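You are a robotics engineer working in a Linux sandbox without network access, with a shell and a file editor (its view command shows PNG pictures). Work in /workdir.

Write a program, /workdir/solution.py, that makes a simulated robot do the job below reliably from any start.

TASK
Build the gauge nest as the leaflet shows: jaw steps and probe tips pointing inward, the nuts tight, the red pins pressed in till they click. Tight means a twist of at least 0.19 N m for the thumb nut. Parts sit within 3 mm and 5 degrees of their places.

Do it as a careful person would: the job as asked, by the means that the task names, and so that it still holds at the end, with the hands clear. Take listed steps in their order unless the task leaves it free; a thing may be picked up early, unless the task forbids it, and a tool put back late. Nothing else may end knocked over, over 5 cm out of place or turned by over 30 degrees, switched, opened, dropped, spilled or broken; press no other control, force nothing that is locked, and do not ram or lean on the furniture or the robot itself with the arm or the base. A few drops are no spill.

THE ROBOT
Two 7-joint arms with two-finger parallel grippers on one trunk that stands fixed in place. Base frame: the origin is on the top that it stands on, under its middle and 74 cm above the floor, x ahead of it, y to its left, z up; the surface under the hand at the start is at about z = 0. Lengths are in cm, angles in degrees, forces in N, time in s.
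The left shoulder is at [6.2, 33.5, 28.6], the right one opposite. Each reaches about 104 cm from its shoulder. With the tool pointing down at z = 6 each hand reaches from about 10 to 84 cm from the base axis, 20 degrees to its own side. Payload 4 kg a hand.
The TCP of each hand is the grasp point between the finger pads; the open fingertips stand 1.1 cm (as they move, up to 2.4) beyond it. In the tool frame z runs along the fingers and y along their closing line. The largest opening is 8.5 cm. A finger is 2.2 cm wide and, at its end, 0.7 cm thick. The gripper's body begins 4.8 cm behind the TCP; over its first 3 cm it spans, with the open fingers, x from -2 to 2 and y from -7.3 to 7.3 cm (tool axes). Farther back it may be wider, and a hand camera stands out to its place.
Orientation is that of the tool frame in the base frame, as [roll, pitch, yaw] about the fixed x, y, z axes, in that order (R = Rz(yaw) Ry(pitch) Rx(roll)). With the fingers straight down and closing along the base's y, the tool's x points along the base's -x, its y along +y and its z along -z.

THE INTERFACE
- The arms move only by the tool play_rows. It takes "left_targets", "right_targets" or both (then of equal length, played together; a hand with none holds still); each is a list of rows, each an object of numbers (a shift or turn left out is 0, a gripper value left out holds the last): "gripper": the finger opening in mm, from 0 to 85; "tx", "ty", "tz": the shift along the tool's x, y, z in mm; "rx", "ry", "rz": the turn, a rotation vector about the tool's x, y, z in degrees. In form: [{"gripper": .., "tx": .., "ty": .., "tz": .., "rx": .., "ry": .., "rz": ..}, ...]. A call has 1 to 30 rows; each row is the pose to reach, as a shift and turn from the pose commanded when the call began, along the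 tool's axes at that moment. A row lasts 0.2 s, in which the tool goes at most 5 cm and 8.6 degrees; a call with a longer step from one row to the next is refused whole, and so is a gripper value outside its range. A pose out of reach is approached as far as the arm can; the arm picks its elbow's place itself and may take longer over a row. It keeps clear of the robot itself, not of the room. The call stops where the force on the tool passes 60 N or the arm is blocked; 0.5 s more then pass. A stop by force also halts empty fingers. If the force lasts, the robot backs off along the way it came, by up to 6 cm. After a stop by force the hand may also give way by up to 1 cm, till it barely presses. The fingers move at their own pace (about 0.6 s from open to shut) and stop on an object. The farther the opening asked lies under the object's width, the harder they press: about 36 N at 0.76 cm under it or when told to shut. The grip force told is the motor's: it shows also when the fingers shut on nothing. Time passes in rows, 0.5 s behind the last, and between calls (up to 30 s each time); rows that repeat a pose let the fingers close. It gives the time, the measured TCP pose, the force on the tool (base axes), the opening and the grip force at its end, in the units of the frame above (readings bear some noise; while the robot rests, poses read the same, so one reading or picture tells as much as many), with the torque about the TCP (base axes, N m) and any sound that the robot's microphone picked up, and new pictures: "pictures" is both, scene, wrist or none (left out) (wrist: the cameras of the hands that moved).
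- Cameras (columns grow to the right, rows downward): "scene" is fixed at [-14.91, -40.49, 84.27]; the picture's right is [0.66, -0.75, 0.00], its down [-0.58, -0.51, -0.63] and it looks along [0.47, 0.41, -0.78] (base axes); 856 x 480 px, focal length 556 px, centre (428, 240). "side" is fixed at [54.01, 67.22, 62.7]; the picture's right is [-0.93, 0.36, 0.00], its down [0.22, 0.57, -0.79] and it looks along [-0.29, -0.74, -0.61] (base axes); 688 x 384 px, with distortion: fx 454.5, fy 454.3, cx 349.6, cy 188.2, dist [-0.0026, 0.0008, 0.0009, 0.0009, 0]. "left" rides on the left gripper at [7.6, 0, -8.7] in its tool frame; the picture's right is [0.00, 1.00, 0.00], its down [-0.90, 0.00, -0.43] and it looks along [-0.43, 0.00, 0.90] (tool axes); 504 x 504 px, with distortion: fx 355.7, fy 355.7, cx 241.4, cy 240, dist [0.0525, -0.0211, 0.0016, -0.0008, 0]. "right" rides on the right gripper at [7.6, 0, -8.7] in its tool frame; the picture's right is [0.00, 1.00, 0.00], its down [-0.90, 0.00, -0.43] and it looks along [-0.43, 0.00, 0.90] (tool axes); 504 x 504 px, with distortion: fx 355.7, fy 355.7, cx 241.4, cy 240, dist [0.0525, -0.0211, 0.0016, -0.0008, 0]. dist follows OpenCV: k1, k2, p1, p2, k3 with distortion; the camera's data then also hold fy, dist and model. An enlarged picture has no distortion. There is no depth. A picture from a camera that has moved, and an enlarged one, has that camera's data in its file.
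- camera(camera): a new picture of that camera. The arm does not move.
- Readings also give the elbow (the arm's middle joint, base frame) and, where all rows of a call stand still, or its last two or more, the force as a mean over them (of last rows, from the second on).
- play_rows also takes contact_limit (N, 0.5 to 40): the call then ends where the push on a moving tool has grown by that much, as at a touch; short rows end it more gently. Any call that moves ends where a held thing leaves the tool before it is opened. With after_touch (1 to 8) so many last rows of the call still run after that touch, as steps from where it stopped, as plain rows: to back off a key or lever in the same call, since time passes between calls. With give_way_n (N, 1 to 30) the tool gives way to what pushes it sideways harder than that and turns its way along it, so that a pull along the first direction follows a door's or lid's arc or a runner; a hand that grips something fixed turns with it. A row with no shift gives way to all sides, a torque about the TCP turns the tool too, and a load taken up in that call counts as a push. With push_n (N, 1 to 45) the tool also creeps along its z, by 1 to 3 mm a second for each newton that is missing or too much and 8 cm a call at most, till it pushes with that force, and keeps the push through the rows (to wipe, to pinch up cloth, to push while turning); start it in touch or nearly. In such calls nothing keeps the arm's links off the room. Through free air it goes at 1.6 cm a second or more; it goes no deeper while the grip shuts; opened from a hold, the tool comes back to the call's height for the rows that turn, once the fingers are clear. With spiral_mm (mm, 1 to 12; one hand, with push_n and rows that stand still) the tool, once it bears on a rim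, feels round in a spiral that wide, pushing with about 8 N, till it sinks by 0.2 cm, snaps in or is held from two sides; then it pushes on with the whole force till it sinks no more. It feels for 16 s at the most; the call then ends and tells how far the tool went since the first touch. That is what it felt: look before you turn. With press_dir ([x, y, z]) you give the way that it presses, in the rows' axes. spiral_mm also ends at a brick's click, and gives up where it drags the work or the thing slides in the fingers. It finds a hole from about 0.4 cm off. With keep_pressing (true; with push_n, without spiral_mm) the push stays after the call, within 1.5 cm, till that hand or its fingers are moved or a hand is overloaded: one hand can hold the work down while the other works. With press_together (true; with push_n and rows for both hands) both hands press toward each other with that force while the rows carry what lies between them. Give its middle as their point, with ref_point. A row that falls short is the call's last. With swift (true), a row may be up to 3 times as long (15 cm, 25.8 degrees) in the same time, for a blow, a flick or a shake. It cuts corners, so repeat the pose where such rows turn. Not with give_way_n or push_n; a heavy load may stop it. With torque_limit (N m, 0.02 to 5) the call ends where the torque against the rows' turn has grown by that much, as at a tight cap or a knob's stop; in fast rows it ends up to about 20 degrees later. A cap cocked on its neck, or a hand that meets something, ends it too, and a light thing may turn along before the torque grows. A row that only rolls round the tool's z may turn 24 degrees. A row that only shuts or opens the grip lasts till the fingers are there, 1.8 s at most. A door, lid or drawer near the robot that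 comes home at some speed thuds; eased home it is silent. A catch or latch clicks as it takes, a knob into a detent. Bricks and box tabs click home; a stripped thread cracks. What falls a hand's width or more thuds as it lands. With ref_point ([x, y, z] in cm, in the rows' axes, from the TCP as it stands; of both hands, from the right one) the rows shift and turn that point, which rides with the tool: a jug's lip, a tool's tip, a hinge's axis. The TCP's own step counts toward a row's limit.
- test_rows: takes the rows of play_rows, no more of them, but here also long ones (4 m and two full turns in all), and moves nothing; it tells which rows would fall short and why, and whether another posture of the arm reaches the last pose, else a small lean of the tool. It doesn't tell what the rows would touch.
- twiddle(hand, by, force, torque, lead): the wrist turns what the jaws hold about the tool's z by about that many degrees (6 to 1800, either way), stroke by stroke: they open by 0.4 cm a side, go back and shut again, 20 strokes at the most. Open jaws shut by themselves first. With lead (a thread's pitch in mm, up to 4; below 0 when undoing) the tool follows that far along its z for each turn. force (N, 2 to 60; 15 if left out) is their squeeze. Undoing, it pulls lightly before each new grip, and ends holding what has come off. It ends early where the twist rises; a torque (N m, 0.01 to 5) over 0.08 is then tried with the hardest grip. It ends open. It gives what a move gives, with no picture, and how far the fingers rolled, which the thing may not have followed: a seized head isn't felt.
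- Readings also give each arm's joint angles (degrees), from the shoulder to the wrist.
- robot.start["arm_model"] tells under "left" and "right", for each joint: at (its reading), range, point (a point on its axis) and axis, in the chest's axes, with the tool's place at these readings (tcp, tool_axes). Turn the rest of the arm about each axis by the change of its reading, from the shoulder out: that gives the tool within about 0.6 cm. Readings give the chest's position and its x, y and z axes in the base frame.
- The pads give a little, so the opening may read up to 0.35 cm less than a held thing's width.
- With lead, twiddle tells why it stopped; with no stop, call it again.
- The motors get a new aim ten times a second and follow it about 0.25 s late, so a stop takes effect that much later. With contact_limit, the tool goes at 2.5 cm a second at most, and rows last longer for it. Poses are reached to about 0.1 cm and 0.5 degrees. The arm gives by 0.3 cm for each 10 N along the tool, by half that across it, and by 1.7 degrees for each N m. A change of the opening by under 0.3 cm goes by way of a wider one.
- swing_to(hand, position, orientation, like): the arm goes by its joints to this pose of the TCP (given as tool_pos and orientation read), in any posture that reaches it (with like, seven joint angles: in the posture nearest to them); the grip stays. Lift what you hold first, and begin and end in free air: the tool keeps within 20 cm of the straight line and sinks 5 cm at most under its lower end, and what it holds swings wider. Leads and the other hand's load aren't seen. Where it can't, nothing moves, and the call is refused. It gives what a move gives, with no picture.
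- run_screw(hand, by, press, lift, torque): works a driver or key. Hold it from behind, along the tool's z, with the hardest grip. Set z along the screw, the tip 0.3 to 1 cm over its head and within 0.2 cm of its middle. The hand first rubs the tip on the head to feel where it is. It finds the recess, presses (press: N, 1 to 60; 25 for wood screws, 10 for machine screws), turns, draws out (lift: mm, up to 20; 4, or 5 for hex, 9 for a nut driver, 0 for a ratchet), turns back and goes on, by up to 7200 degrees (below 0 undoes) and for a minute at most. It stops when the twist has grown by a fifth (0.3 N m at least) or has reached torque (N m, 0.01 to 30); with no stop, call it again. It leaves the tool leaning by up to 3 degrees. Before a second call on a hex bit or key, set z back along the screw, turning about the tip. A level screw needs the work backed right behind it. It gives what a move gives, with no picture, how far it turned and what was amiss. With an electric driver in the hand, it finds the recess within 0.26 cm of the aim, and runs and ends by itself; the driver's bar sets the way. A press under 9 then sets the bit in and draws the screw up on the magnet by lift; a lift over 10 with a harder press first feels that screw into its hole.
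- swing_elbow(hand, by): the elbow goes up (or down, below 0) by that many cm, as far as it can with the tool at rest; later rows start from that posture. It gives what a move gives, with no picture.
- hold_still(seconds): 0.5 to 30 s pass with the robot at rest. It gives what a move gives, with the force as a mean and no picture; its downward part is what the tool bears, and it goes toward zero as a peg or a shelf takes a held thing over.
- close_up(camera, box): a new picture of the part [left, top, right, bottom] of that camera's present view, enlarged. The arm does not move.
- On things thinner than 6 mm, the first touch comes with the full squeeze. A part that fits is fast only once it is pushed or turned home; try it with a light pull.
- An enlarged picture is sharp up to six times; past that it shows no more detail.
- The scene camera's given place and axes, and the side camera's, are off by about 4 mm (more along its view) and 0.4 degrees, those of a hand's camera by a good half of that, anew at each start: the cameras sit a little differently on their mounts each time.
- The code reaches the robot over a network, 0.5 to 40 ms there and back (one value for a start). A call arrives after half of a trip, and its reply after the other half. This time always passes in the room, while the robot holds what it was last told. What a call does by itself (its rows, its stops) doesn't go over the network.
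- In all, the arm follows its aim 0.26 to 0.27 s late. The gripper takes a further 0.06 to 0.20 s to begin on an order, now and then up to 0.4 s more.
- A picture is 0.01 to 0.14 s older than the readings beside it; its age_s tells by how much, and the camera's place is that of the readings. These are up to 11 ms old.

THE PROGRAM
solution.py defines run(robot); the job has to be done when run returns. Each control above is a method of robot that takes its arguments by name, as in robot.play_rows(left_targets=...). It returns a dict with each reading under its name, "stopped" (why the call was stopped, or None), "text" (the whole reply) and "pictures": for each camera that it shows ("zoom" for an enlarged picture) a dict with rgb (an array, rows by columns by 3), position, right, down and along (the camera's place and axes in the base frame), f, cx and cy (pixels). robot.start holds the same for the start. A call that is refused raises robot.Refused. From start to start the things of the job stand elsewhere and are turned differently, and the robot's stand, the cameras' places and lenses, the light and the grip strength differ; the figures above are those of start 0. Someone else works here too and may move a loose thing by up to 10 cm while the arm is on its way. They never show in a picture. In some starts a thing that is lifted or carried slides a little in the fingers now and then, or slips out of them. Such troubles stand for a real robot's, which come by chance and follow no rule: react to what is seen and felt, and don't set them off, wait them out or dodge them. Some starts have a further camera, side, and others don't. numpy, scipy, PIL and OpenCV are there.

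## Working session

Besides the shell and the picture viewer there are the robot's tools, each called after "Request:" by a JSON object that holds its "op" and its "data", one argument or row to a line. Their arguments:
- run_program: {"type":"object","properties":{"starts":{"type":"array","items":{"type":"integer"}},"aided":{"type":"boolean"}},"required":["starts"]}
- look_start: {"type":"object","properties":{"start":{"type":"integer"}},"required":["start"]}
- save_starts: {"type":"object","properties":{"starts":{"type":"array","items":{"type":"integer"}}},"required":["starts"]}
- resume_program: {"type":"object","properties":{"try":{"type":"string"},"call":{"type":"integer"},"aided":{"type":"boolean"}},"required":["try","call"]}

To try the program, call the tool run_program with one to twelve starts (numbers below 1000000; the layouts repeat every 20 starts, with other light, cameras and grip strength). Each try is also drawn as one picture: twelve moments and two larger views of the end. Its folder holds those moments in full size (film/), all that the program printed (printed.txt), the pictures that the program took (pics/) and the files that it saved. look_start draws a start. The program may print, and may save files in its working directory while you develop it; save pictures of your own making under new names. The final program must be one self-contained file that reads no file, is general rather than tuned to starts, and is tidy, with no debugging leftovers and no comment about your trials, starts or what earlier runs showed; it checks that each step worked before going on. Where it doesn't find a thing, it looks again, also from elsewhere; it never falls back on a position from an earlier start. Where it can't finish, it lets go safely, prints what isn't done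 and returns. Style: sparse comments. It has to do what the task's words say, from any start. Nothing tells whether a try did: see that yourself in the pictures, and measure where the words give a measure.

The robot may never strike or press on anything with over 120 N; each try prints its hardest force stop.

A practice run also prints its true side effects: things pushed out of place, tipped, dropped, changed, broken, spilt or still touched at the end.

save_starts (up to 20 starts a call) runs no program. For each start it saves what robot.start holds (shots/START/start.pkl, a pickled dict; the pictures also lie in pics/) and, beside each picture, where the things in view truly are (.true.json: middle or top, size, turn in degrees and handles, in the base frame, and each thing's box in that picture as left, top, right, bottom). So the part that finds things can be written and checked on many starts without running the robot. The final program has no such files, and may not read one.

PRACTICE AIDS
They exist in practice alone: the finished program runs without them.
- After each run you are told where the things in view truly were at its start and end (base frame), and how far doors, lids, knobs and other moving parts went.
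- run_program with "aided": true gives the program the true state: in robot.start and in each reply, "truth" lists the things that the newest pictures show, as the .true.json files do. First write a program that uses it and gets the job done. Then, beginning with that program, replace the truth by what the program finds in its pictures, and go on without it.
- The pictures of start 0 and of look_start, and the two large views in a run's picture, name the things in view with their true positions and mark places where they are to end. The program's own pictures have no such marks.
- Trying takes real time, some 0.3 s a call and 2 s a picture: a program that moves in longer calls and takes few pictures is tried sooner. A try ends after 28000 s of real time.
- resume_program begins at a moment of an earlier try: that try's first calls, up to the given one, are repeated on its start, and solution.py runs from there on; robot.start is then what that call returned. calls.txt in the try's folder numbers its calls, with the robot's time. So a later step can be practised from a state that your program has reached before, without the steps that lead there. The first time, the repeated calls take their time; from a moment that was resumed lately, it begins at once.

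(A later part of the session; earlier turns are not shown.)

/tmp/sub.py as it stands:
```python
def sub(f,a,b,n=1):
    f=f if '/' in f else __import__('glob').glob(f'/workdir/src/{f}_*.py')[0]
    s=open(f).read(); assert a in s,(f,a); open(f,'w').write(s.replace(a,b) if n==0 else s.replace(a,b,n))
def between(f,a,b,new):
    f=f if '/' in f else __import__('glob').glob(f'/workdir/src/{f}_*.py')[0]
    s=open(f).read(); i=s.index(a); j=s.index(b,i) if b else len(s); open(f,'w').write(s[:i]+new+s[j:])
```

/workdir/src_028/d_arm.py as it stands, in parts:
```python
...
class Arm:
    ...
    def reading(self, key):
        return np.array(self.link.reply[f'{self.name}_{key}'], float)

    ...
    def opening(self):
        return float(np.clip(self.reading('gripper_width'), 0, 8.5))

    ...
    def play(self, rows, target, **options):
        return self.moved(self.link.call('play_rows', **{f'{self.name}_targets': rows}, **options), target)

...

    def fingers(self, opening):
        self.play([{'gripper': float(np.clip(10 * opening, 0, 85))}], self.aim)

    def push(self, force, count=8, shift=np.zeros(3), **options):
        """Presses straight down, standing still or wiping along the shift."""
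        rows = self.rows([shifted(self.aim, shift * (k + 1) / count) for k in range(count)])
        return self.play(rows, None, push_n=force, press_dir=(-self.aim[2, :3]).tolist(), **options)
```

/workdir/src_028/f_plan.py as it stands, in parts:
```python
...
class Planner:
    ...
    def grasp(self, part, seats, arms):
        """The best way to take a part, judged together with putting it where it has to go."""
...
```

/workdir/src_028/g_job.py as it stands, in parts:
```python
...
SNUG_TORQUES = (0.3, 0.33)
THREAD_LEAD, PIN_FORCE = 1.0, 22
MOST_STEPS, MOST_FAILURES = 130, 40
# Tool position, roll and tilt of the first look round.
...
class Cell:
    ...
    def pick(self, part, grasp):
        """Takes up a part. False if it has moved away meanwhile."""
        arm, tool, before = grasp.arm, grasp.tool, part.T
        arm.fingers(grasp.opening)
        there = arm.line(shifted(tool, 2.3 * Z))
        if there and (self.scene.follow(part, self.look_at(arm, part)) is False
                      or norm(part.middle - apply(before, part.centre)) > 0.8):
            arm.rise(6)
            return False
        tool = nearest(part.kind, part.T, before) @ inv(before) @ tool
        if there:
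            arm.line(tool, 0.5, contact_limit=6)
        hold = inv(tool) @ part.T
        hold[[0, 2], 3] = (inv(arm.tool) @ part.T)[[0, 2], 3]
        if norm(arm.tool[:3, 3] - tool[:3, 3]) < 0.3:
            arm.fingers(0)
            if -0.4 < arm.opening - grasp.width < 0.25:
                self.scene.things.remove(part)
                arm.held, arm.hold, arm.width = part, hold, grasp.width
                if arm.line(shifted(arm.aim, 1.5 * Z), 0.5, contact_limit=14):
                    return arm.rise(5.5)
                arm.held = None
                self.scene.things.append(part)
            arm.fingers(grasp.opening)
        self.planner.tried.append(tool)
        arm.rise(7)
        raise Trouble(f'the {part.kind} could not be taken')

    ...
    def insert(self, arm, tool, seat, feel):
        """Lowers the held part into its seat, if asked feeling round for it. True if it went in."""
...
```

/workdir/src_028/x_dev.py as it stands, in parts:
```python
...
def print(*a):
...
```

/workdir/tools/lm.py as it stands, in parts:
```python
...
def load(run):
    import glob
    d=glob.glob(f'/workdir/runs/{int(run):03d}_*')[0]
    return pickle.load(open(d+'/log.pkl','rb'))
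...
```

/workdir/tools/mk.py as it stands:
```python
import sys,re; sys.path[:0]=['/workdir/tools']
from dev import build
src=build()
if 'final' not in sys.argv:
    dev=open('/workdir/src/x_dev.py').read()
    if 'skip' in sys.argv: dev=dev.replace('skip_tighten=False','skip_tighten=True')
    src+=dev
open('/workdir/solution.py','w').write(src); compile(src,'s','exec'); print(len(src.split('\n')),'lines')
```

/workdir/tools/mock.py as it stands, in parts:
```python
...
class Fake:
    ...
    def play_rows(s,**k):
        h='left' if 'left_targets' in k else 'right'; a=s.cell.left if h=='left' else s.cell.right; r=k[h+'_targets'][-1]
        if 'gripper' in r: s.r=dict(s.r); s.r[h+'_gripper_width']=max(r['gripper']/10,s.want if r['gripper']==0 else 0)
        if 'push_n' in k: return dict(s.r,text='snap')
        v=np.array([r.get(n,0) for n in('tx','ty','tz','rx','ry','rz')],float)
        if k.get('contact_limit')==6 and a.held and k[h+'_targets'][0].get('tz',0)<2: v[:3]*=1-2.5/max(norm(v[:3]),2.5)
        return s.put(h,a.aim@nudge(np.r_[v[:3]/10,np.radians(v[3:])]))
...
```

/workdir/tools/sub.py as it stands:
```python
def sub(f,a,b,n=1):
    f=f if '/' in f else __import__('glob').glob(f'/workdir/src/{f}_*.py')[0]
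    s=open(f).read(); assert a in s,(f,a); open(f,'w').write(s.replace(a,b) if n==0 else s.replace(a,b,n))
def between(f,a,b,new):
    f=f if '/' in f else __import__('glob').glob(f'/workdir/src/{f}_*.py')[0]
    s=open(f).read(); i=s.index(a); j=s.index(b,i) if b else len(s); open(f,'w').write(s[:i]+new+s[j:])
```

```bash
cd /workdir && cp tools/final_028.py solution.py; grep -n "def fingertip" -A28 src/b_models.py; cat src/f_plan.py
```

```text
141:def fingertip(opening):
142-    """How far the fingers reach beyond the TCP."""
143-    return math.sqrt(5.7 ** 2 - (opening / 2 - 0.6) ** 2) - 3.28
144-
145-
146-@functools.lru_cache(None)
147-def hand_shape(opening):
148-    h, tip = opening / 2, fingertip(opening)
149-    s = Shape(0.4)
150-    for k in (-1, 1):
151-        for x, section in ((1.1, [(h, tip), (h + 0.75, tip), (h + 0.75, tip - 3.8), (h, tip - 3.8)]),
152-                           (0.7, [(h, tip - 0.65), (h + 1.42, tip - 0.65), (h + 1.42, tip - 4), (h, tip - 4)])):
153-            s.prism(-x, x, [(k * y, z) for y, z in section], ANY)
154-    s.step = 1.0
155-    for k in (-1, 1):
156-        for x, section in ((1.4, [(h + 0.1, tip - 3.9), (h + 1.5, tip - 3.9), (h + 3.2, tip - 4.8),
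157-                                  (h + 3.2, tip - 5.8), (h + 0.1, tip - 5.8)]),
158-                           (2.0, [(h + 0.1, tip - 5.2), (h + 3.2, tip - 5.4), (7.3, -8.5), (0.6, -9.5)])):
159-            s.prism(-x, x, [(k * y, z) for y, z in section], ANY)
160-    s.box((-2, 2), (-4.3, 4.3), (-10, -4.8), ANY).box((-5.5, -3.2), (-2, 2), (-12.5, -8.4), ANY)
161-    s.box((-3.8, 3.8), (-3.8, 3.8), (-17, -8), ANY).box((3.8, 8.3), (-4.7, 4.7), (-17, -14), ANY)
162-    for y in (-1.4, 1.4):
163-        corners = [(6.3, y, -9.3), (8.8, y, -8.2), (10.2, y, -10.7), (7.5, y, -11.9)]
164-        for i in range(4):
165-            s.line(corners[i - 1], corners[i])
166-    return s
167-
168-
169-def rod(shape, a, b, radius):


# ---------------------------------------------------------------- grasps and places

Grip = collections.namedtuple('Grip', 'point axis width depths cost')
Grasp = collections.namedtuple('Grasp', 'arm tool hover width opening')
Stroke = collections.namedtuple('Stroke', 'arm tool shift on_top')

# Where the pads go, the line on which they close (None: across a round part), and how far the tips pass the point.
GRIPS = dict(
    cone=[Grip((0, 0, 4.6), None, 2.6, (0.8, 0.4, 0.1), 0), Grip((0, 0, 1.5), None, 5.4, (0.9, 0.4), 2)],
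    jaw=[Grip((x, 0, z), Y, 1.98, (0.55, 0.85, 0.3, 0.15), along + up)
         for x, along in ((-0.5, 0), (0.3, 0.6), (-1.3, 0.6)) for z, up in ((1.3, 0), (0.9, 1), (0.5, 1.5))]
    + [Grip((0, y, z), X, 4.76, (0.6, 0.25), 2) for y in (0, -0.4, 0.4) for z in (0.7, 0.3)]
    + [Grip((-0.5, y, 0.9), Z, 1.8, (0.5,), 2) for y in (-0.4, 0.4)],
    nut=[Grip((0, 0, 1.2), None, 2.42, (0.8, 0.55, 0.3, 0.05), 0)]
    + [Grip((0, 0, z), None, 2.42, (0.45, 0.25), 2.5) for z in (0.8, 1.55)],
    probe=[Grip((0, 0, z), None, 1.2, (0.55, 0.35, 0.15), cost)
           for z, cost in ((0.9, 0), (0.3, 0.5), (1.6, 0.6), (2.4, 1.5), (-2.6, 2), (-3.4, 3))]
    + [Grip((0, 0, -1.1), None, 1.67, (0.45, 0.3, 0.15), 1.5)],
    pin=[Grip((0, 0, 2.4), None, 1.49, (0.5, 0.25, 0.05), 0), Grip((0, 0, 1.52), None, 2.2, (0.55, 0.25), 2)])
# How many regrasps part each resting attitude from the usual one.
REGRASPS = dict(cone=[0, 1, 1.5, 2], jaw=[0, 1, 1, 2, 1], nut=[0, 0.6, 1, 2], probe=[0], pin=[0, 1.2, 1, 2])


def lean(T):
    return angle_between(T[:3, 2], -Z)


def spins(kind, hold, T):
    """The poses that put a part where T does, with a round part turned so that the fingers close level."""
    if kind not in ROUND:
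        return [T]
    if abs(T[2, 2]) > 0.99:
        return [T @ turn(Z, a) for a in range(0, 360, 15)]
    a = heading(np.cross(Z, T[:3, 2]) @ T[:3, :3]) - heading(hold[1, :3])
    return [T @ turn(Z, a), T @ turn(Z, a + 180)]


def strain(q):
    """Cost of a posture close to a joint limit, with a stretched wrist or across the other arm."""
    return float(ramp(abs(q[5]), 22, 4) * 2 + ramp(abs(q[6]), 120, 160) + ramp(q[3], 130, 141) + ramp(q[3], 45, 22)
                 + ramp(abs(q[5]), 95, 110) + 1.5 * ramp(q[0], 45, 90))


def travel(a, b):
    return float(np.abs(a - b).max()) / 200


def cramp(found):
    return float(sum(1.2 * np.exp(-g.min() / 0.3) + 0.1 * np.exp(-g / 0.3).sum() for g in found))


class Planner:
    def __init__(self, scene, arms):
        self.scene, self.arms, self.tried = scene, arms, []
        self.mast = Thing('robot', np.eye(4), mast_shape())
        trunk = [self.mast] + [arm.keep_out for arm in arms]
        self.fixed = {arm: trunk + [other.limbs(other.solve(other.home), (8, 8, 11), 4)]
                      for arm, other in (arms, arms[::-1])}

    def obstacles(self, arm, skip):
        return self.fixed[arm] + [t for t in self.scene.things if t is not skip]

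    def room(self, arm, q, opening, skip=None, load=np.zeros((0, 3))):
        """The gaps around an arm and its load in a posture."""
        P, slack = arm.envelope(q, opening)
        P, slack = np.vstack([P, load]), np.r_[slack, np.zeros(len(load))]
        found = gaps(P, slack, self.obstacles(arm, skip)) + [(P[:, 2] - slack).min(keepdims=True) - 0.15]
        if self.scene.table is not None:
            low, high = self.scene.table.min(0) - [12, 3], self.scene.table.max(0) + [-2, 3]
            found.append((np.minimum(P[:, :2] - low, high - P[:, :2]).min(1) - slack).min(keepdims=True))
        return found

    def crowding(self, arm, T, opening, skip=None, margin=-0.1):
        """Cost of what comes close to the arm at a tool pose; infinite inside the margin or out of reach."""
        q = arm.solve(T)
        if q is None:
            return math.inf
        found = self.room(arm, q, opening, skip)
        return math.inf if least(found) < margin else cramp(found) + 4 * (least(found) < 0.05)

    def clear_way(self, arm, a, b, margin):
        """Whether an arm keeps the margin between two postures, or what it has of it at their ends."""
        def clearance(q):
            load = apply(arm.forward(q)[2] @ arm.hold, arm.held.shape.points[::3]) if arm.held else np.zeros((0, 3))
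            return least(self.room(arm, q, arm.opening, arm.held, load))

        postures = np.linspace(a, b, 3 + int(np.abs(a - b).max() / 3))
        first, last = clearance(a) - 0.25, clearance(b) - 0.25
        return last > -0.25 and all(clearance(q) > min(margin, first + 6 * travel(a, q), last + 6 * travel(q, b))
                                    for q in postures[1:-1])

    def exits(self, arm, T, q, margin):
        """Clear ways from a pose to more open ones: up, in toward the shoulder or aside, and then upright."""
        yield [], q
        inward, upright = heading(arm.shoulder - T[:3, 3]), align(T[:3, 2], -Z) @ T[:3, :3]
        shifts = [polar(r, inward, up) for r, up in ((0, 3), (0, 7), (0, 12), (0, 20), (8, 7), (16, 14), (26, 22))]
        for shift in shifts + [polar(10, inward + a, 12) for a in (60, -60, 120, -120, 180)]:
            for R in (T[:3, :3], upright) if shift[2] > 10 and lean(T) > 20 else (T[:3, :3],):
                poses = [shifted(T, 3 * Z)] * bool(shift[:2].any()) + [pose(T[:3, 3] + shift, R)]
                qs = [q] + [arm.solve(P) for P in poses]
                if all(b is not None for b in qs) and all(self.clear_way(arm, *ab, margin) for ab in zip(qs, qs[1:])):
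                    yield poses, qs[-1]

    def route(self, arm, T):
        """The poses through which an arm swings to T without a touch, or None."""
        q = arm.solve(T)
        for margin in (0.8, 0.2) if q is not None else ():
            if self.clear_way(arm, arm.joints, q, margin):
                return [T]
            starts, ends = list(self.exits(arm, arm.aim, arm.joints, margin)), list(self.exits(arm, T, q, margin))
            ways = [(travel(arm.joints, a) + travel(a, b) + travel(b, q) + 0.1 * len(out + back),
                     a, b, out + back[::-1]) for out, a in starts for back, b in ends]
            for _, a, b, way in sorted(ways, key=lambda w: w[0]):
                if self.clear_way(arm, a, b, margin):
                    return way + [T]
        return None

    def vantage(self, arm, point, distance, rolls=range(-150, 151, 30), tilts=(12, 0, 24, -12, 36, -24)):
        """The handiest tool pose from which the camera looks at a point, or None."""
        found = []
        for roll in rolls:
            for k, tilt in enumerate(tilts):
                T = arm.facing(point, roll, tilt)
                T = shifted(T, -T[:3, :3] @ (LENS + distance * SIGHT))
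                q = arm.solve(T)
                if q is not None:
                    found.append((0.2 * k + strain(q) + travel(q, arm.joints) + self.shunned(T), T))
        found.sort(key=lambda f: f[0])
        return next((T for _, T in found if self.crowding(arm, T, 8.5, margin=1.4) < math.inf), None)

    def shunned(self, tool):
        return 2.0 * sum(norm(tool[:3, 3] - T[:3, 3]) < 2.5 and close(tool, T, 2.5, 20) for T in self.tried) ** 1.5

    def spots(self, arm, part):
        """A few free places on the table that this arm reaches well, each with a cost."""
        P = np.stack(np.meshgrid(np.arange(10, 60, 2.0), np.arange(-45, 50, 2.0), [0.0]), -1).reshape(-1, 3)
        P = P[self.scene.on_table(P, 10)]
        taken = np.vstack([apply(t.T, t.shape.points[::2])[:, :2] for t in self.scene.things if t is not part])
        posts = np.array([[0, 0]] + [a.shoulder[:2] for a in self.arms])
        room = np.minimum(cKDTree(taken).query(P[:, :2])[0] - max(1, part.size - 1.4),
                          cKDTree(posts).query(P[:, :2])[0] - 14)
        worth = np.minimum(room, 6) - 0.03 * np.linalg.norm(P - part.middle, axis=1)
        worth -= 9 * (np.linalg.norm(P - self.scene.plate.T[:3, 3], axis=1) < PLATE_RADIUS + 4)
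        worth -= 9 * (apply(inv(self.scene.leaflet.T), P)[:, 1] > -3)
        worth -= 0.4 * np.maximum(abs(np.linalg.norm((P - arm.shoulder)[:, :2], axis=1) - 44) - 16, 0)
        chosen = []
        for i in np.argsort(-worth):
            if len(chosen) < 4 and room[i] > 2.5 and all(norm(P[i] - p) > 10 for p, _ in chosen):
                chosen.append((P[i], 0.5 * (worth.max() - worth[i])))
        return chosen

    def awkwardness(self, part, T):
        """Cost of taking a part that lies at T with the hand slanted so that it can then be stood upright."""
        if part.kind == 'probe' or abs(T[2, 2]) > 0.99:
            return 0.0
        z, y, costs = -unit(Z + T[:3, 2]), unit(np.cross(Z, T[:3, 2])), [12]
        for arm, k in itertools.product(self.arms, (1, -1)):
            tool = pose(apply(T, part.centre) - 2.2 * z + 0.5 * Z, np.c_[np.cross(k * y, z), k * y, z])
            cost = self.crowding(arm, tool, 2 * part.size + 1.5, part, 0.05)
            if cost < math.inf and self.crowding(arm, shifted(tool, 6 * Z - 6 * z), 8.5, part, 1.0) < math.inf:
                costs.append(cost + strain(arm.solve(tool)))
        return min(costs)

    def goals(self, arm, part, seats):
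        """Where a part may go, as (cost, pose, seat): its free seats, or else the table."""
        out = []
        for seat in seats:
            T = arm.nest @ seat_pose(seat)
            if least(gaps(apply(T, part.shape.points), 0, [t for t in self.scene.loose() if t is not part])) > 0.1:
                out.append((0.0, T, seat))
        regrasps = REGRASPS[part.kind][rest_of(part.kind, part.T)[0]]
        for spot, cost in self.spots(arm, part):
            for up, steps in zip(RESTS[part.kind], REGRASPS[part.kind]):
                idle = (3 * part.moves + 24 * (steps > 0)) * (steps == regrasps)
                for yaw in range(0, 360, 360 if part.kind in ROUND and abs(up[2]) > 0.99 else 30):
                    if steps <= regrasps:
                        T = resting(part.kind, rot(Z, yaw) @ align(up, Z), spot, 0)
                        out.append(((6 + idle) * bool(seats) + 5 * steps + cost + self.awkwardness(part, T), T, None))
        return out

    def placement(self, arm, part, hold, width, goals, start=None, bound=math.inf):
        """The cheapest (cost, part pose, seat) among the goals for a part held so."""
        found, best = [], (bound, None, None)
        hand = hand_shape(round(width + 0.5, 1)).points
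        for cost, goal, seat in goals:
            for T in spins(part.kind, hold, goal) if cost < bound else ():
                tool = T @ inv(hold)
                if tool[2, 2] > -0.45:
                    continue
                drop = 0 if seat else max(0, 0.3 - (hand @ tool[2, :3]).min() - tool[2, 3])
                q = arm.solve(shifted(tool, drop * Z)) if drop <= 0.7 else None
                if q is not None and not (drop and part.kind == 'pin'):
                    extra = (lean(tool) / (25 if seat else 45)) ** 2 + 4 * drop + strain(q) + self.shunned(tool)
                    extra += 0 if start is None else travel(q, start)
                    found.append((cost + extra, shifted(T, drop * Z), seat))
        for cost, T, seat in sorted(found, key=lambda f: f[0]):
            if cost >= best[0]:
                break
            tool = T @ inv(hold)
            cost += self.crowding(arm, tool, width + 0.5, part, -0.03)
            if cost < best[0] and self.crowding(arm, shifted(tool, 6 * Z), width + 0.5, part, 0.5) < math.inf:
                best = cost, T, seat
        return best

    @staticmethod
    def approaches(part):
        """All ways to set the pads on a part, as (cost, tool pose, width)."""
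        R = part.T[:3, :3]
        for grip in GRIPS[part.kind]:
            if grip.axis is None:
                level = heading(np.cross(Z, R[:, 2]) @ R)
                lines = [R @ polar(1, level + a) for a in range(0, 360, 15)]
            else:
                lines = [R @ grip.axis, -R @ grip.axis]
            point = apply(part.T, grip.point)
            for y in (y for y in lines if abs(y[2]) < 0.72):
                for tilt in (0, 12, -12, 24, -24, 35, -35, 45, -45, 56, -56):
                    z = rot(y, tilt) @ unit(y * y[2] - Z)
                    x = np.cross(y, z)
                    for k, depth in enumerate(grip.depths):
                        for off in (0, -0.5, 0.5)[:1 if part.kind == 'probe' else 3]:
                            cost = grip.cost + 0.25 * k + 1.5 * (depth < 0.2) + 2 * abs(off) + 3 * abs(y[2])
                            p = point + off * x - z * (fingertip(grip.width) - depth)
                            yield cost + (tilt / 35) ** 2, pose(p, np.c_[x, y, z]), grip.width

    def hover(self, arm, tool, opening, part):
        """A pose from which the camera sees the part and the hand has a clear run down to it, or None."""
        low = shifted(tool, 2.3 * Z)
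        for up, back in ((6, 6), (8, 2), (3, 8), (7, 0)):
            T = shifted(tool, up * Z - back * tool[:3, 2])
            if self.crowding(arm, T, 8.5, margin=0.6) < math.inf and all(
                    self.crowding(arm, P, opening, part, 0.0) < math.inf for P in (low, (low + T) / 2)):
                return T
        return None

    def grasp(self, part, seats, arms):
        """The best way to take a part, judged together with putting it where it has to go."""
        goals = {arm: self.goals(arm, part, seats) for arm in arms}
        onward, best = {}, (65.0, None)
        for base, tool, width in sorted(self.approaches(part), key=lambda a: a[0]):
            if base + min(min(onward.values(), default=0), 3) >= best[0]:
                break
            hand = apply(tool, hand_shape(round(width + 0.16, 2)).points)
            if hand[:, 2].min() < 0.12 or least(gaps(hand, 0, [part])) < 0.05:
                continue
            hold = inv(tool) @ part.T
            for arm in arms:
                q, key = arm.solve(tool), (arm, *np.rint(8 * hold[:3, 2 if part.kind in ROUND else 0:]).ravel())
                if q is None:
                    continue
                cost = base + strain(q) + travel(q, arm.joints) + self.shunned(tool)
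                if cost + onward.get(key, 0) >= best[0] or self.crowding(arm, tool, width + 0.16, part) == math.inf:
                    continue
                near, opening = min((self.crowding(arm, tool, width + extra, part) + dear, width + extra)
                                    for extra, dear in ((1.5, 0), (0.9, 0.4), (0.5, 1.2)))
                if cost + near < best[0] and key not in onward:
                    onward[key] = self.placement(arm, part, hold, width, goals[arm], bound=best[0])[0]
                cost += near + onward.get(key, math.inf)
                hover = self.hover(arm, tool, opening, part) if cost < best[0] else None
                if hover is not None:
                    best = cost, Grasp(arm, tool, hover, width, opening)
        return best[1]

    @staticmethod
    def strokes(part, way, length):
        """The ways to move a part along with shut fingers, from behind or from on top, each with a cost."""
        side, P = np.cross(Z, way), apply(part.T, part.shape.skin) - part.middle
        for flip, tilt in itertools.product((1, -1), (0, 10, 25, -25)):
            R = rot(side, tilt) @ np.c_[flip * way, -flip * side, -Z]
            centred = pose(part.middle - fingertip(0) * R[:, 2], R)
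            for off, depth in itertools.product((0, 0.5, -0.5), (0.45, 0.15)):
                behind = 1.5 + 0.5 * (tilt < 0) - (P[abs(P @ side - off) < 1.5] @ way).min()
                tool = shifted(centred, off * side - behind * way + (0.45 * (tilt != 0) - depth) * Z)
                yield abs(off) + abs(tilt) / 25 - depth, tool, (length + 0.4) * way, False
            for off in (0, 1, -1) if tilt in (0, 10) else ():
                top = P[abs(P @ side - off) < 0.8, 2].max()
                cost = 3 + abs(off) / 2 + tilt / 25 + 4 * abs(way @ part.T[:3, 2])
                yield cost, shifted(centred, off * side + top * Z), 2.2 * way, True

    def shove(self, part):
        """The stroke that best takes a part into the open, or None."""
        P, found = apply(part.T, part.shape.points), []
        others = [self.mast] + [a.column for a in self.arms] + [t for t in self.scene.things if t is not part]
        upper, now = P[P[:, 2] > part.middle[2]], min(least(gaps(P, 0, others)), 0)
        for angle, length in itertools.product(range(0, 360, 15), (5, 3)):
            way = polar(1, angle)
            if self.scene.on_table(part.middle + length * way, 6) and all(
                    least(gaps(P + s * way + 0.1 * Z, 0, others)) > now - 0.1 for s in np.arange(0.5, length, 0.5)):
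                worth = cramp([g - 1 for g in gaps(upper + length * way, 0, others)]) / 5 - 0.1 * length
                found += [(worth + cost, *stroke) for cost, *stroke in self.strokes(part, way, length)]
        best = 20.0, None
        for cost, tool, shift, on_top in sorted(found, key=lambda f: f[0]):
            for arm in self.arms:
                total = cost + 2 * self.shunned(tool)
                for step in (0, shift, shift / 2, 6 * Z, shift + 6 * Z):
                    total += self.crowding(arm, shifted(tool, step), 0, part, 0.0) / 3 if total < best[0] else 0
                if total < best[0]:
                    best = total, Stroke(arm, tool, shift, on_top)
        return best[1]
```

```bash
cd /workdir && export OMP_NUM_THREADS=1 OPENBLAS_NUM_THREADS=1 && python - <<'E'
import pickle,glob,numpy as np,re
for f in sorted(glob.glob('runs/*/*.pkl'))[:3]: print(f)
vals={}
for f in sorted(glob.glob('runs/01[5-8]*/*.pkl'))[:60]:
    try:
        d=pickle.load(open(f,'rb'))
    except Exception as e:
        print(f,e); continue
    print(f,type(d), (list(d)[:5] if isinstance(d,dict) else len(d))); break
E
sed -n 83,118p src/x_dev.py; sed -n 145,175p src/x_dev.py; sed -n 1,40p tools/mock.py
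```

```text
runs/004_start7/log.pkl
runs/005_start7/log.pkl
runs/006_start7/log.pkl
runs/015_start21/calls.pkl <class 'tuple'> 2
def _keep(c):
    _calls.append(None)
    if not _state.get('offline'):
        with open('calls.pkl', 'ab') as f:
            pickle.dump(c, f)


class _Spy:
    def __init__(self, robot):
        self.robot, self.start, self.Refused = robot, robot.start, robot.Refused
        self.first = {k: v for k, v in robot.start.items() if k != 'pictures'}

    def __getattr__(self, name):
        def call(**k):
            try:
                r = getattr(self.robot, name)(**k)
            except self.Refused as e:
                _keep((name, k, str(e)))
                _say('REFUSED', name, e)
                raise
            _keep((name, k, r))
            _state['t'] = r.get('t', _state['t'])
            if name != 'close_up':
                h = k.get('hand') or ('left' if 'left_targets' in k else 'right')
                opts = {a: b for a, b in k.items() if a in ('contact_limit', 'push_n', 'spiral_mm', 'by', 'torque')}
                rows = k.get(h + '_targets')
                notes = [l for l in r['text'].split('\n') if not l.startswith(('t:', 'left_', 'right_', 'chest', 'picture', 'left joints', 'right joints'))]
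                _say('.', name, h, len(rows) if rows else '', opts or '', _r(r[h + '_tool_pos']), 'F', _r(r[h + '_wrist_force'], 1),
                     'w', r[h + '_gripper_width'], ' | '.join(notes)[:400])
            return r
        return call


_look = Cell.look


def run(robot):
    spy = _Spy(robot)
    pickle.dump(spy.first, open('calls.pkl', 'wb'))
    try:
        _run(spy)
    except Exception:
        if not _state.get('offline'):
            print(traceback.format_exc()[-1500:])
            _say(traceback.format_exc())
        else:
            raise
    finally:
        if not _state.get('offline'):
            _print('troubles:', dict(collections.Counter(l.split('TROUBLE ')[1][:40] for l in _log if 'TROUBLE' in l)))
            import resource
            _say('cpu total %.0f mem %d' % (time.process_time() - _state['cpu'], resource.getrusage(0).ru_maxrss // 1024))
            open('log.txt', 'w').write('\n'.join(_log) + '\n')
"""Kinematic dry run of the planner with true places."""
import sys; sys.path[:0]=['/workdir/tools']
from dev import *
import numpy as np, json
src=build()+open('/workdir/src/x_dev.py').read()
import os; os.makedirs(f'/tmp/m{os.getpid()}',exist_ok=True); open(f'/tmp/m{os.getpid()}/sol_mock.py','w').write(src); sys.path.insert(0,f'/tmp/m{os.getpid()}'); import sol_mock as S
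from sol_mock import *
PL={}; S._state['offline']=1
def plate_of(s):
    return json.load(open('/workdir/tools/plates.json'))[str(s%20)]
def things_of(s):
    out=[]
    for t in truth(s):
        k=t['name'].split()[-1]; c=np.array(t['centre'],float); R=rot(Z,t['yaw'])
        if k=='leaflet': T=pose(c,R)@pose([0,-9.65,-13.3])
        elif k=='probe': R=rot(Z,t['yaw']+180)@rot(Y,90); T=pose(c,R)
        elif k=='jaw': T=resting(k,rot(Z,t['yaw']+180),c,0)
        elif k=='pin' and t['tilt']>5: T=resting(k,R@align(RESTS['pin'][1 if t['tilt']<115 else 2],Z),c,0)
        else: T=resting(k,R,c,0)
        out.append(Thing(k,T))
    return out
class Fake:
    class Refused(Exception): pass
    def __init__(s,n): s.want=0; s.start=pickle.load(open(f'/workdir/shots/{n}/start.pkl','rb')); s.r=dict(s.start); s.r['text']=''; s.r.pop('pictures')
    def put(s,h,T,q=None):
        a=s.cell.left if h=='left' else s.cell.right
        if q is None: q=a.solve(T)
        s.r=dict(s.r); s.r[h+'_tool_pos']=T[:3,3].tolist(); s.r[h+'_orientation']=Rotation.from_matrix(T[:3,:3]).as_euler('xyz',True).tolist()
        if q is not None: s.r['t']+=.8+abs(np.array(s.r[h+'_joint angles'])-q).max()/25; s.r[h+'_joint angles']=list(q)
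        return s.r
    def swing_to(s,hand,position,orientation,like): return s.put(hand,pose(position,Rotation.from_euler('xyz',orientation,True).as_matrix()),np.array(like))
    def twiddle(s,**k): return dict(s.r,text='rose to the torque')
    def play_rows(s,**k):
        h='left' if 'left_targets' in k else 'right'; a=s.cell.left if h=='left' else s.cell.right; r=k[h+'_targets'][-1]
        if 'gripper' in r: s.r=dict(s.r); s.r[h+'_gripper_width']=max(r['gripper']/10,s.want if r['gripper']==0 else 0)
        if 'push_n' in k: return dict(s.r,text='snap')
        v=np.array([r.get(n,0) for n in('tx','ty','tz','rx','ry','rz')],float)
        if k.get('contact_limit')==6 and a.held and k[h+'_targets'][0].get('tz',0)<2: v[:3]*=1-2.5/max(norm(v[:3]),2.5)
        return s.put(h,a.aim@nudge(np.r_[v[:3]/10,np.radians(v[3:])]))
def dry(n,echo=False,edit=None):
```

```bash
cd /workdir && export OMP_NUM_THREADS=1 OPENBLAS_NUM_THREADS=1 && timeout 550 python - <<'E'
import pickle,glob,numpy as np,re
for f in sorted(glob.glob('runs/0*/calls.pkl')):
    shut=[];carry=[];stops=[];held={'left':False,'right':False}
    with open(f,'rb') as fh:
        try:
            pickle.load(fh)
            while True:
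                name,k,r=pickle.load(fh)
                if not isinstance(r,dict) or 'left_grasp_force' not in r: continue
                for h in('left','right'):
                    rows=k.get(h+'_targets')
                    if rows and 'gripper' in rows[0]:
                        held[h]=rows[0]['gripper']==0 and r[h+'_gripper_width']>0.9
                        if held[h]: shut.append(r[h+'_grasp_force'])
                        if r['stopped']: stops.append(r['stopped'][:70])
                    elif name=='twiddle': held[h]=False
                    elif held[h] and r[h+'_gripper_width']>0.9: carry.append(r[h+'_grasp_force'])
        except (EOFError,pickle.UnpicklingError): pass
    if shut: print(f.split('/')[1],'shut %.0f..%.0f'%(min(shut),max(shut)),'carry %.0f..%.0f'%(min(carry or [0]),max(carry or [0])),stops or '')
E
```

```text
016_start33 shut 21..22 carry 20..21 
017_start42 shut 34..35 carry 34..36 
017_start45 shut 41..43 carry 41..43 
017_start47 shut 29..30 carry 1..31 
017_start50 shut 33..34 carry 33..34 
017_start51 shut 25..27 carry 0..26 
017_start54 shut 38..40 carry 38..40 
017_start55 shut 22..23 carry 22..24 
017_start56 shut 40..42 carry 40..42 
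017_start57 shut 25..26 carry 25..26 
017_start58 shut 20..21 carry 20..22 
017_start59 shut 41..42 carry 41..43 
021_start201 shut 28..29 carry 0..29 
021_start209 shut 30..31 carry 30..32 
021_start220 shut 44..45 carry 44..45 
021_start255 shut 27..28 carry 27..28 
021_start260 shut 26..27 carry 26..28 
021_start302 shut 22..23 carry 22..24 
021_start303 shut 26..27 carry 26..28 
021_start306 shut 33..34 carry 33..34 
021_start307 shut 44..46 carry 44..46 
021_start312 shut 32..34 carry 32..34 
021_start313 shut 23..24 carry 23..25 
021_start40 shut 39..40 carry 39..41 
024_start410 shut 38..39 carry 38..40 
026_start410 shut 39..39 carry 38..40 
```

```bash
cd /workdir && export OMP_NUM_THREADS=1 OPENBLAS_NUM_THREADS=1 && python - <<'E'
import sys; sys.path.insert(0,'tools')
from sub import *
between('d',"    def fingers(self, opening):","    def push(self",'''    def fingers(self, opening):
        """Sets the opening. A stop by force halts the fingers, so they are then told once more."""
        rows = [{'gripper': float(np.clip(10 * opening, 0, 85))}]
        if self.play(rows, self.aim)['stopped']:
            self.play(rows, self.aim)

''')
sub('g',"            if -0.4 < arm.opening - grasp.width < 0.25:\n","            if -0.4 < arm.opening - grasp.width < 0.25 and arm.reading('grasp_force') > FIRM_GRIP:\n")
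sub('g',"THREAD_LEAD, PIN_FORCE = 1.0, 22\n","THREAD_LEAD, PIN_FORCE, FIRM_GRIP = 1.0, 22, 8\n")
sub('/workdir/tools/mock.py',"s.want if r['gripper']==0 else 0)","s.want if r['gripper']==0 else 0); s.r[h+'_grasp_force']=30*(r['gripper']==0)")
E
timeout 280 python tools/mock.py 9 2>&1 | tail -3
cat > solution.py <<'E'
def run(robot):
    show = lambda r: print(' | '.join(l for l in r['text'].split('\n') if l.startswith(('t:','right_tool','right_gr','right_wrist','stop'))))
    show(robot.start)
    show(robot.play_rows(right_targets=[{'gripper': 0}]))
    show(robot.play_rows(right_targets=[{'tz': -10}, {'tz': -20}]))
E
```

```text
9 open 0 free 0 picks 17 troubles 0 sim 459 cpu 50
```

Request:
{"op": "resume_program", "data": {
  "try": "028_start509",
  "call": 212
}}

```text
start 509: the program ran to its end; ended at 423 s after 2 calls; force stops 1, the hardest at 60 N; side effects: gn jaw1 is still touched; picture: runs/036_start509/film.png
truly, at the start (base frame, cm): centring cone middle [48.6, -37.4, 2.6], turned -118.0 degrees; stepped jaw middle [24.0, -13.6, 0.9], turned 95.0 degrees; gauge probe middle [27.4, 24.0, 0.8], turned 60.0 degrees; stepped jaw middle [14.0, 1.6, 0.9], turned 26.0 degrees; gauge probe middle [30.1, 11.6, 0.8], turned 43.0 degrees; stepped jaw middle [2.5, -24.3, 0.9], turned 26.0 degrees; gauge probe middle [42.6, 13.0, 0.8], turned -176.0 degrees; thumb nut middle [17.3, -10.7, 0.9], turned 158.0 degrees; locking pin middle [31.8, -32.7, 1.5], turned -127.0 degrees; thumb nut middle [27.7, -21.7, 0.9], turned -30.0 degrees; locking pin middle [43.6, -9.5, 1.5], turned 15.0 degrees; thumb nut middle [38.9, -16.7, 0.9], turned 12.0 degrees; locking pin middle [37.6, 0.1, 2.7], turned 71.0 degrees; pin stand middle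 [40.5, -26.5, 1.3], turned -90.0 degrees; probe rest middle [38.0, 21.5, 1.3], turned -90.0 degrees; leaflet middle [60.3, -5.2, 13.3], turned -84.0 degrees
truly, at the end (base frame, cm): centring cone middle [33.0, -1.9, 3.8], turned -15.0 degrees; stepped jaw middle [32.0, -45.0, 3.0], turned 30.0 degrees; gauge probe middle [27.4, 24.0, 0.8], turned 60.0 degrees; stepped jaw middle [35.7, -6.7, 2.1], turned -60.0 degrees; gauge probe middle [41.8, 46.8, 0.8], turned 60.0 degrees; stepped jaw middle [35.7, 2.7, 2.1], turned 60.0 degrees; gauge probe middle [42.6, 13.0, 0.8], turned -176.0 degrees; thumb nut middle [17.3, -10.7, 0.9], turned 158.0 degrees; locking pin middle [31.8, -32.7, 1.5], turned -127.0 degrees; thumb nut middle [27.7, -21.7, 0.9], turned -30.0 degrees; locking pin middle [43.6, -9.5, 1.5], turned 15.0 degrees; thumb nut middle [38.9, -16.7, 0.9], turned 12.0 degrees; locking pin middle [38.0, 35.0, 1.5], turned 124.0 degrees; pin stand middle [40.5, -26.5, 1.3], turned -90.0 degrees
t: 421.3 | right_tool_pos: [32.38, -44.83, 3.51] | right_wrist_force: [-0.1, -0.6, 0.5] | right_gripper_width: 2.01 | right_grasp_force: 0.1 | stops so far: 1, the hardest at 60 N | stopped in row 1 (right hand): the force on the tool passed its limit at 60 N (the readings are from after the stop); the commanded pose is now the measured one
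t: 422.5 | right_tool_pos: [32.38, -44.83, 3.5] | right_wrist_force: [-0.2, -0.2, 0.0] | right_gripper_width: 2.01 | right_grasp_force: 36.5 | stops so far: 1, the hardest at 60 N
t: 423.4 | right_tool_pos: [32.31, -44.81, 5.57] | right_wrist_force: [-0.7, 0.2, -1.2] | right_gripper_width: 2.01 | right_grasp_force: 35.4 | stops so far: 1, the hardest at 60 N
```

```bash
cd /workdir && cat > solution.py <<'E'
def run(robot):
    print('\n'.join(l for l in robot.start['text'].split('\n') if not l.startswith(('left','chest'))))
E
```

```text
(no output)
```

Request:
{"op": "resume_program", "data": {
  "try": "028_start509",
  "call": 273
}}

```text
start 509: the program ran to its end; ended at 728 s after 0 calls; force stops 0; side effects: none; picture: runs/037_start509/film.png
truly, at the start (base frame, cm): centring cone middle [48.6, -37.4, 2.6], turned -118.0 degrees; stepped jaw middle [24.0, -13.6, 0.9], turned 95.0 degrees; gauge probe middle [27.4, 24.0, 0.8], turned 60.0 degrees; stepped jaw middle [14.0, 1.6, 0.9], turned 26.0 degrees; gauge probe middle [30.1, 11.6, 0.8], turned 43.0 degrees; stepped jaw middle [2.5, -24.3, 0.9], turned 26.0 degrees; gauge probe middle [42.6, 13.0, 0.8], turned -176.0 degrees; thumb nut middle [17.3, -10.7, 0.9], turned 158.0 degrees; locking pin middle [31.8, -32.7, 1.5], turned -127.0 degrees; thumb nut middle [27.7, -21.7, 0.9], turned -30.0 degrees; locking pin middle [43.6, -9.5, 1.5], turned 15.0 degrees; thumb nut middle [38.9, -16.7, 0.9], turned 12.0 degrees; locking pin middle [37.6, 0.1, 2.7], turned 71.0 degrees; pin stand middle [40.5, -26.5, 1.3], turned -90.0 degrees; probe rest middle [38.0, 21.5, 1.3], turned -90.0 degrees; leaflet middle [60.3, -5.2, 13.3], turned -84.0 degrees
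truly, at the end (base frame, cm): centring cone middle [33.0, -1.9, 3.8], turned -15.0 degrees; stepped jaw middle [27.6, -2.0, 2.1], turned 180.0 degrees; gauge probe middle [27.4, 24.0, 0.8], turned 60.0 degrees; stepped jaw middle [35.7, -6.7, 2.1], turned -60.0 degrees; gauge probe middle [41.8, 46.8, 0.8], turned 60.0 degrees; stepped jaw middle [35.7, 2.7, 2.1], turned 60.0 degrees; gauge probe middle [42.6, 13.0, 0.8], turned -176.0 degrees; thumb nut middle [36.2, -7.5, 3.8], turned 84.0 degrees; locking pin middle [31.8, -32.7, 1.5], turned -127.0 degrees; thumb nut middle [27.7, -21.7, 0.9], turned -30.0 degrees; locking pin middle [43.6, -9.5, 1.5], turned 15.0 degrees; thumb nut middle [38.9, -16.7, 0.9], turned 12.0 degrees; locking pin middle [38.0, 35.0, 1.5], turned 124.0 degrees; pin stand middle [40.5, -26.5, 1.3], turned -90.0 degrees; leaflet middle [60.3, -5.2, 13.3], turned -84.0 degrees; probe rest middle [38.0, 21.5, 1.3], turned -90.0 degrees
t: 727.8
right_tool_pos: [36.29, -7.46, 5.99]
right_orientation: [179.9, 0.4, -132.9]
right_wrist_force: [-0.1, -0.5, 0.5]
right_mean force: [0.22, 0.24, 0.04]
right_moment: [0.0, -0.03, -0.03]
right_gripper_width: 3.65
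right_grasp_force: 0.1
right_joint angles: [67.9, 38.1, 40.4, 116.5, -39.4, 39.3, -134.7]
right_elbow: [16.53, -8.84, 61.36]
stops so far: 1, the hardest at 60 N
fingers rolled: 27.0
strokes: 2
stopped: the twist at the wrist rose to the torque asked for
```

```bash
cd /workdir && python tools/mk.py final && diff tools/final_028.py solution.py
```

```text
1997 lines
884c884,887
<         self.play([{'gripper': float(np.clip(10 * opening, 0, 85))}], self.aim)
---
>         """Sets the opening. A stop by force halts the fingers, so they are then told once more."""
>         rows = [{'gripper': float(np.clip(10 * opening, 0, 85))}]
>         if self.play(rows, self.aim)['stopped']:
>             self.play(rows, self.aim)
1513c1516
< THREAD_LEAD, PIN_FORCE = 1.0, 22
---
> THREAD_LEAD, PIN_FORCE, FIRM_GRIP = 1.0, 22, 8
1684c1687
<             if -0.4 < arm.opening - grasp.width < 0.25:
---
>             if -0.4 < arm.opening - grasp.width < 0.25 and arm.reading('grasp_force') > FIRM_GRIP:
```

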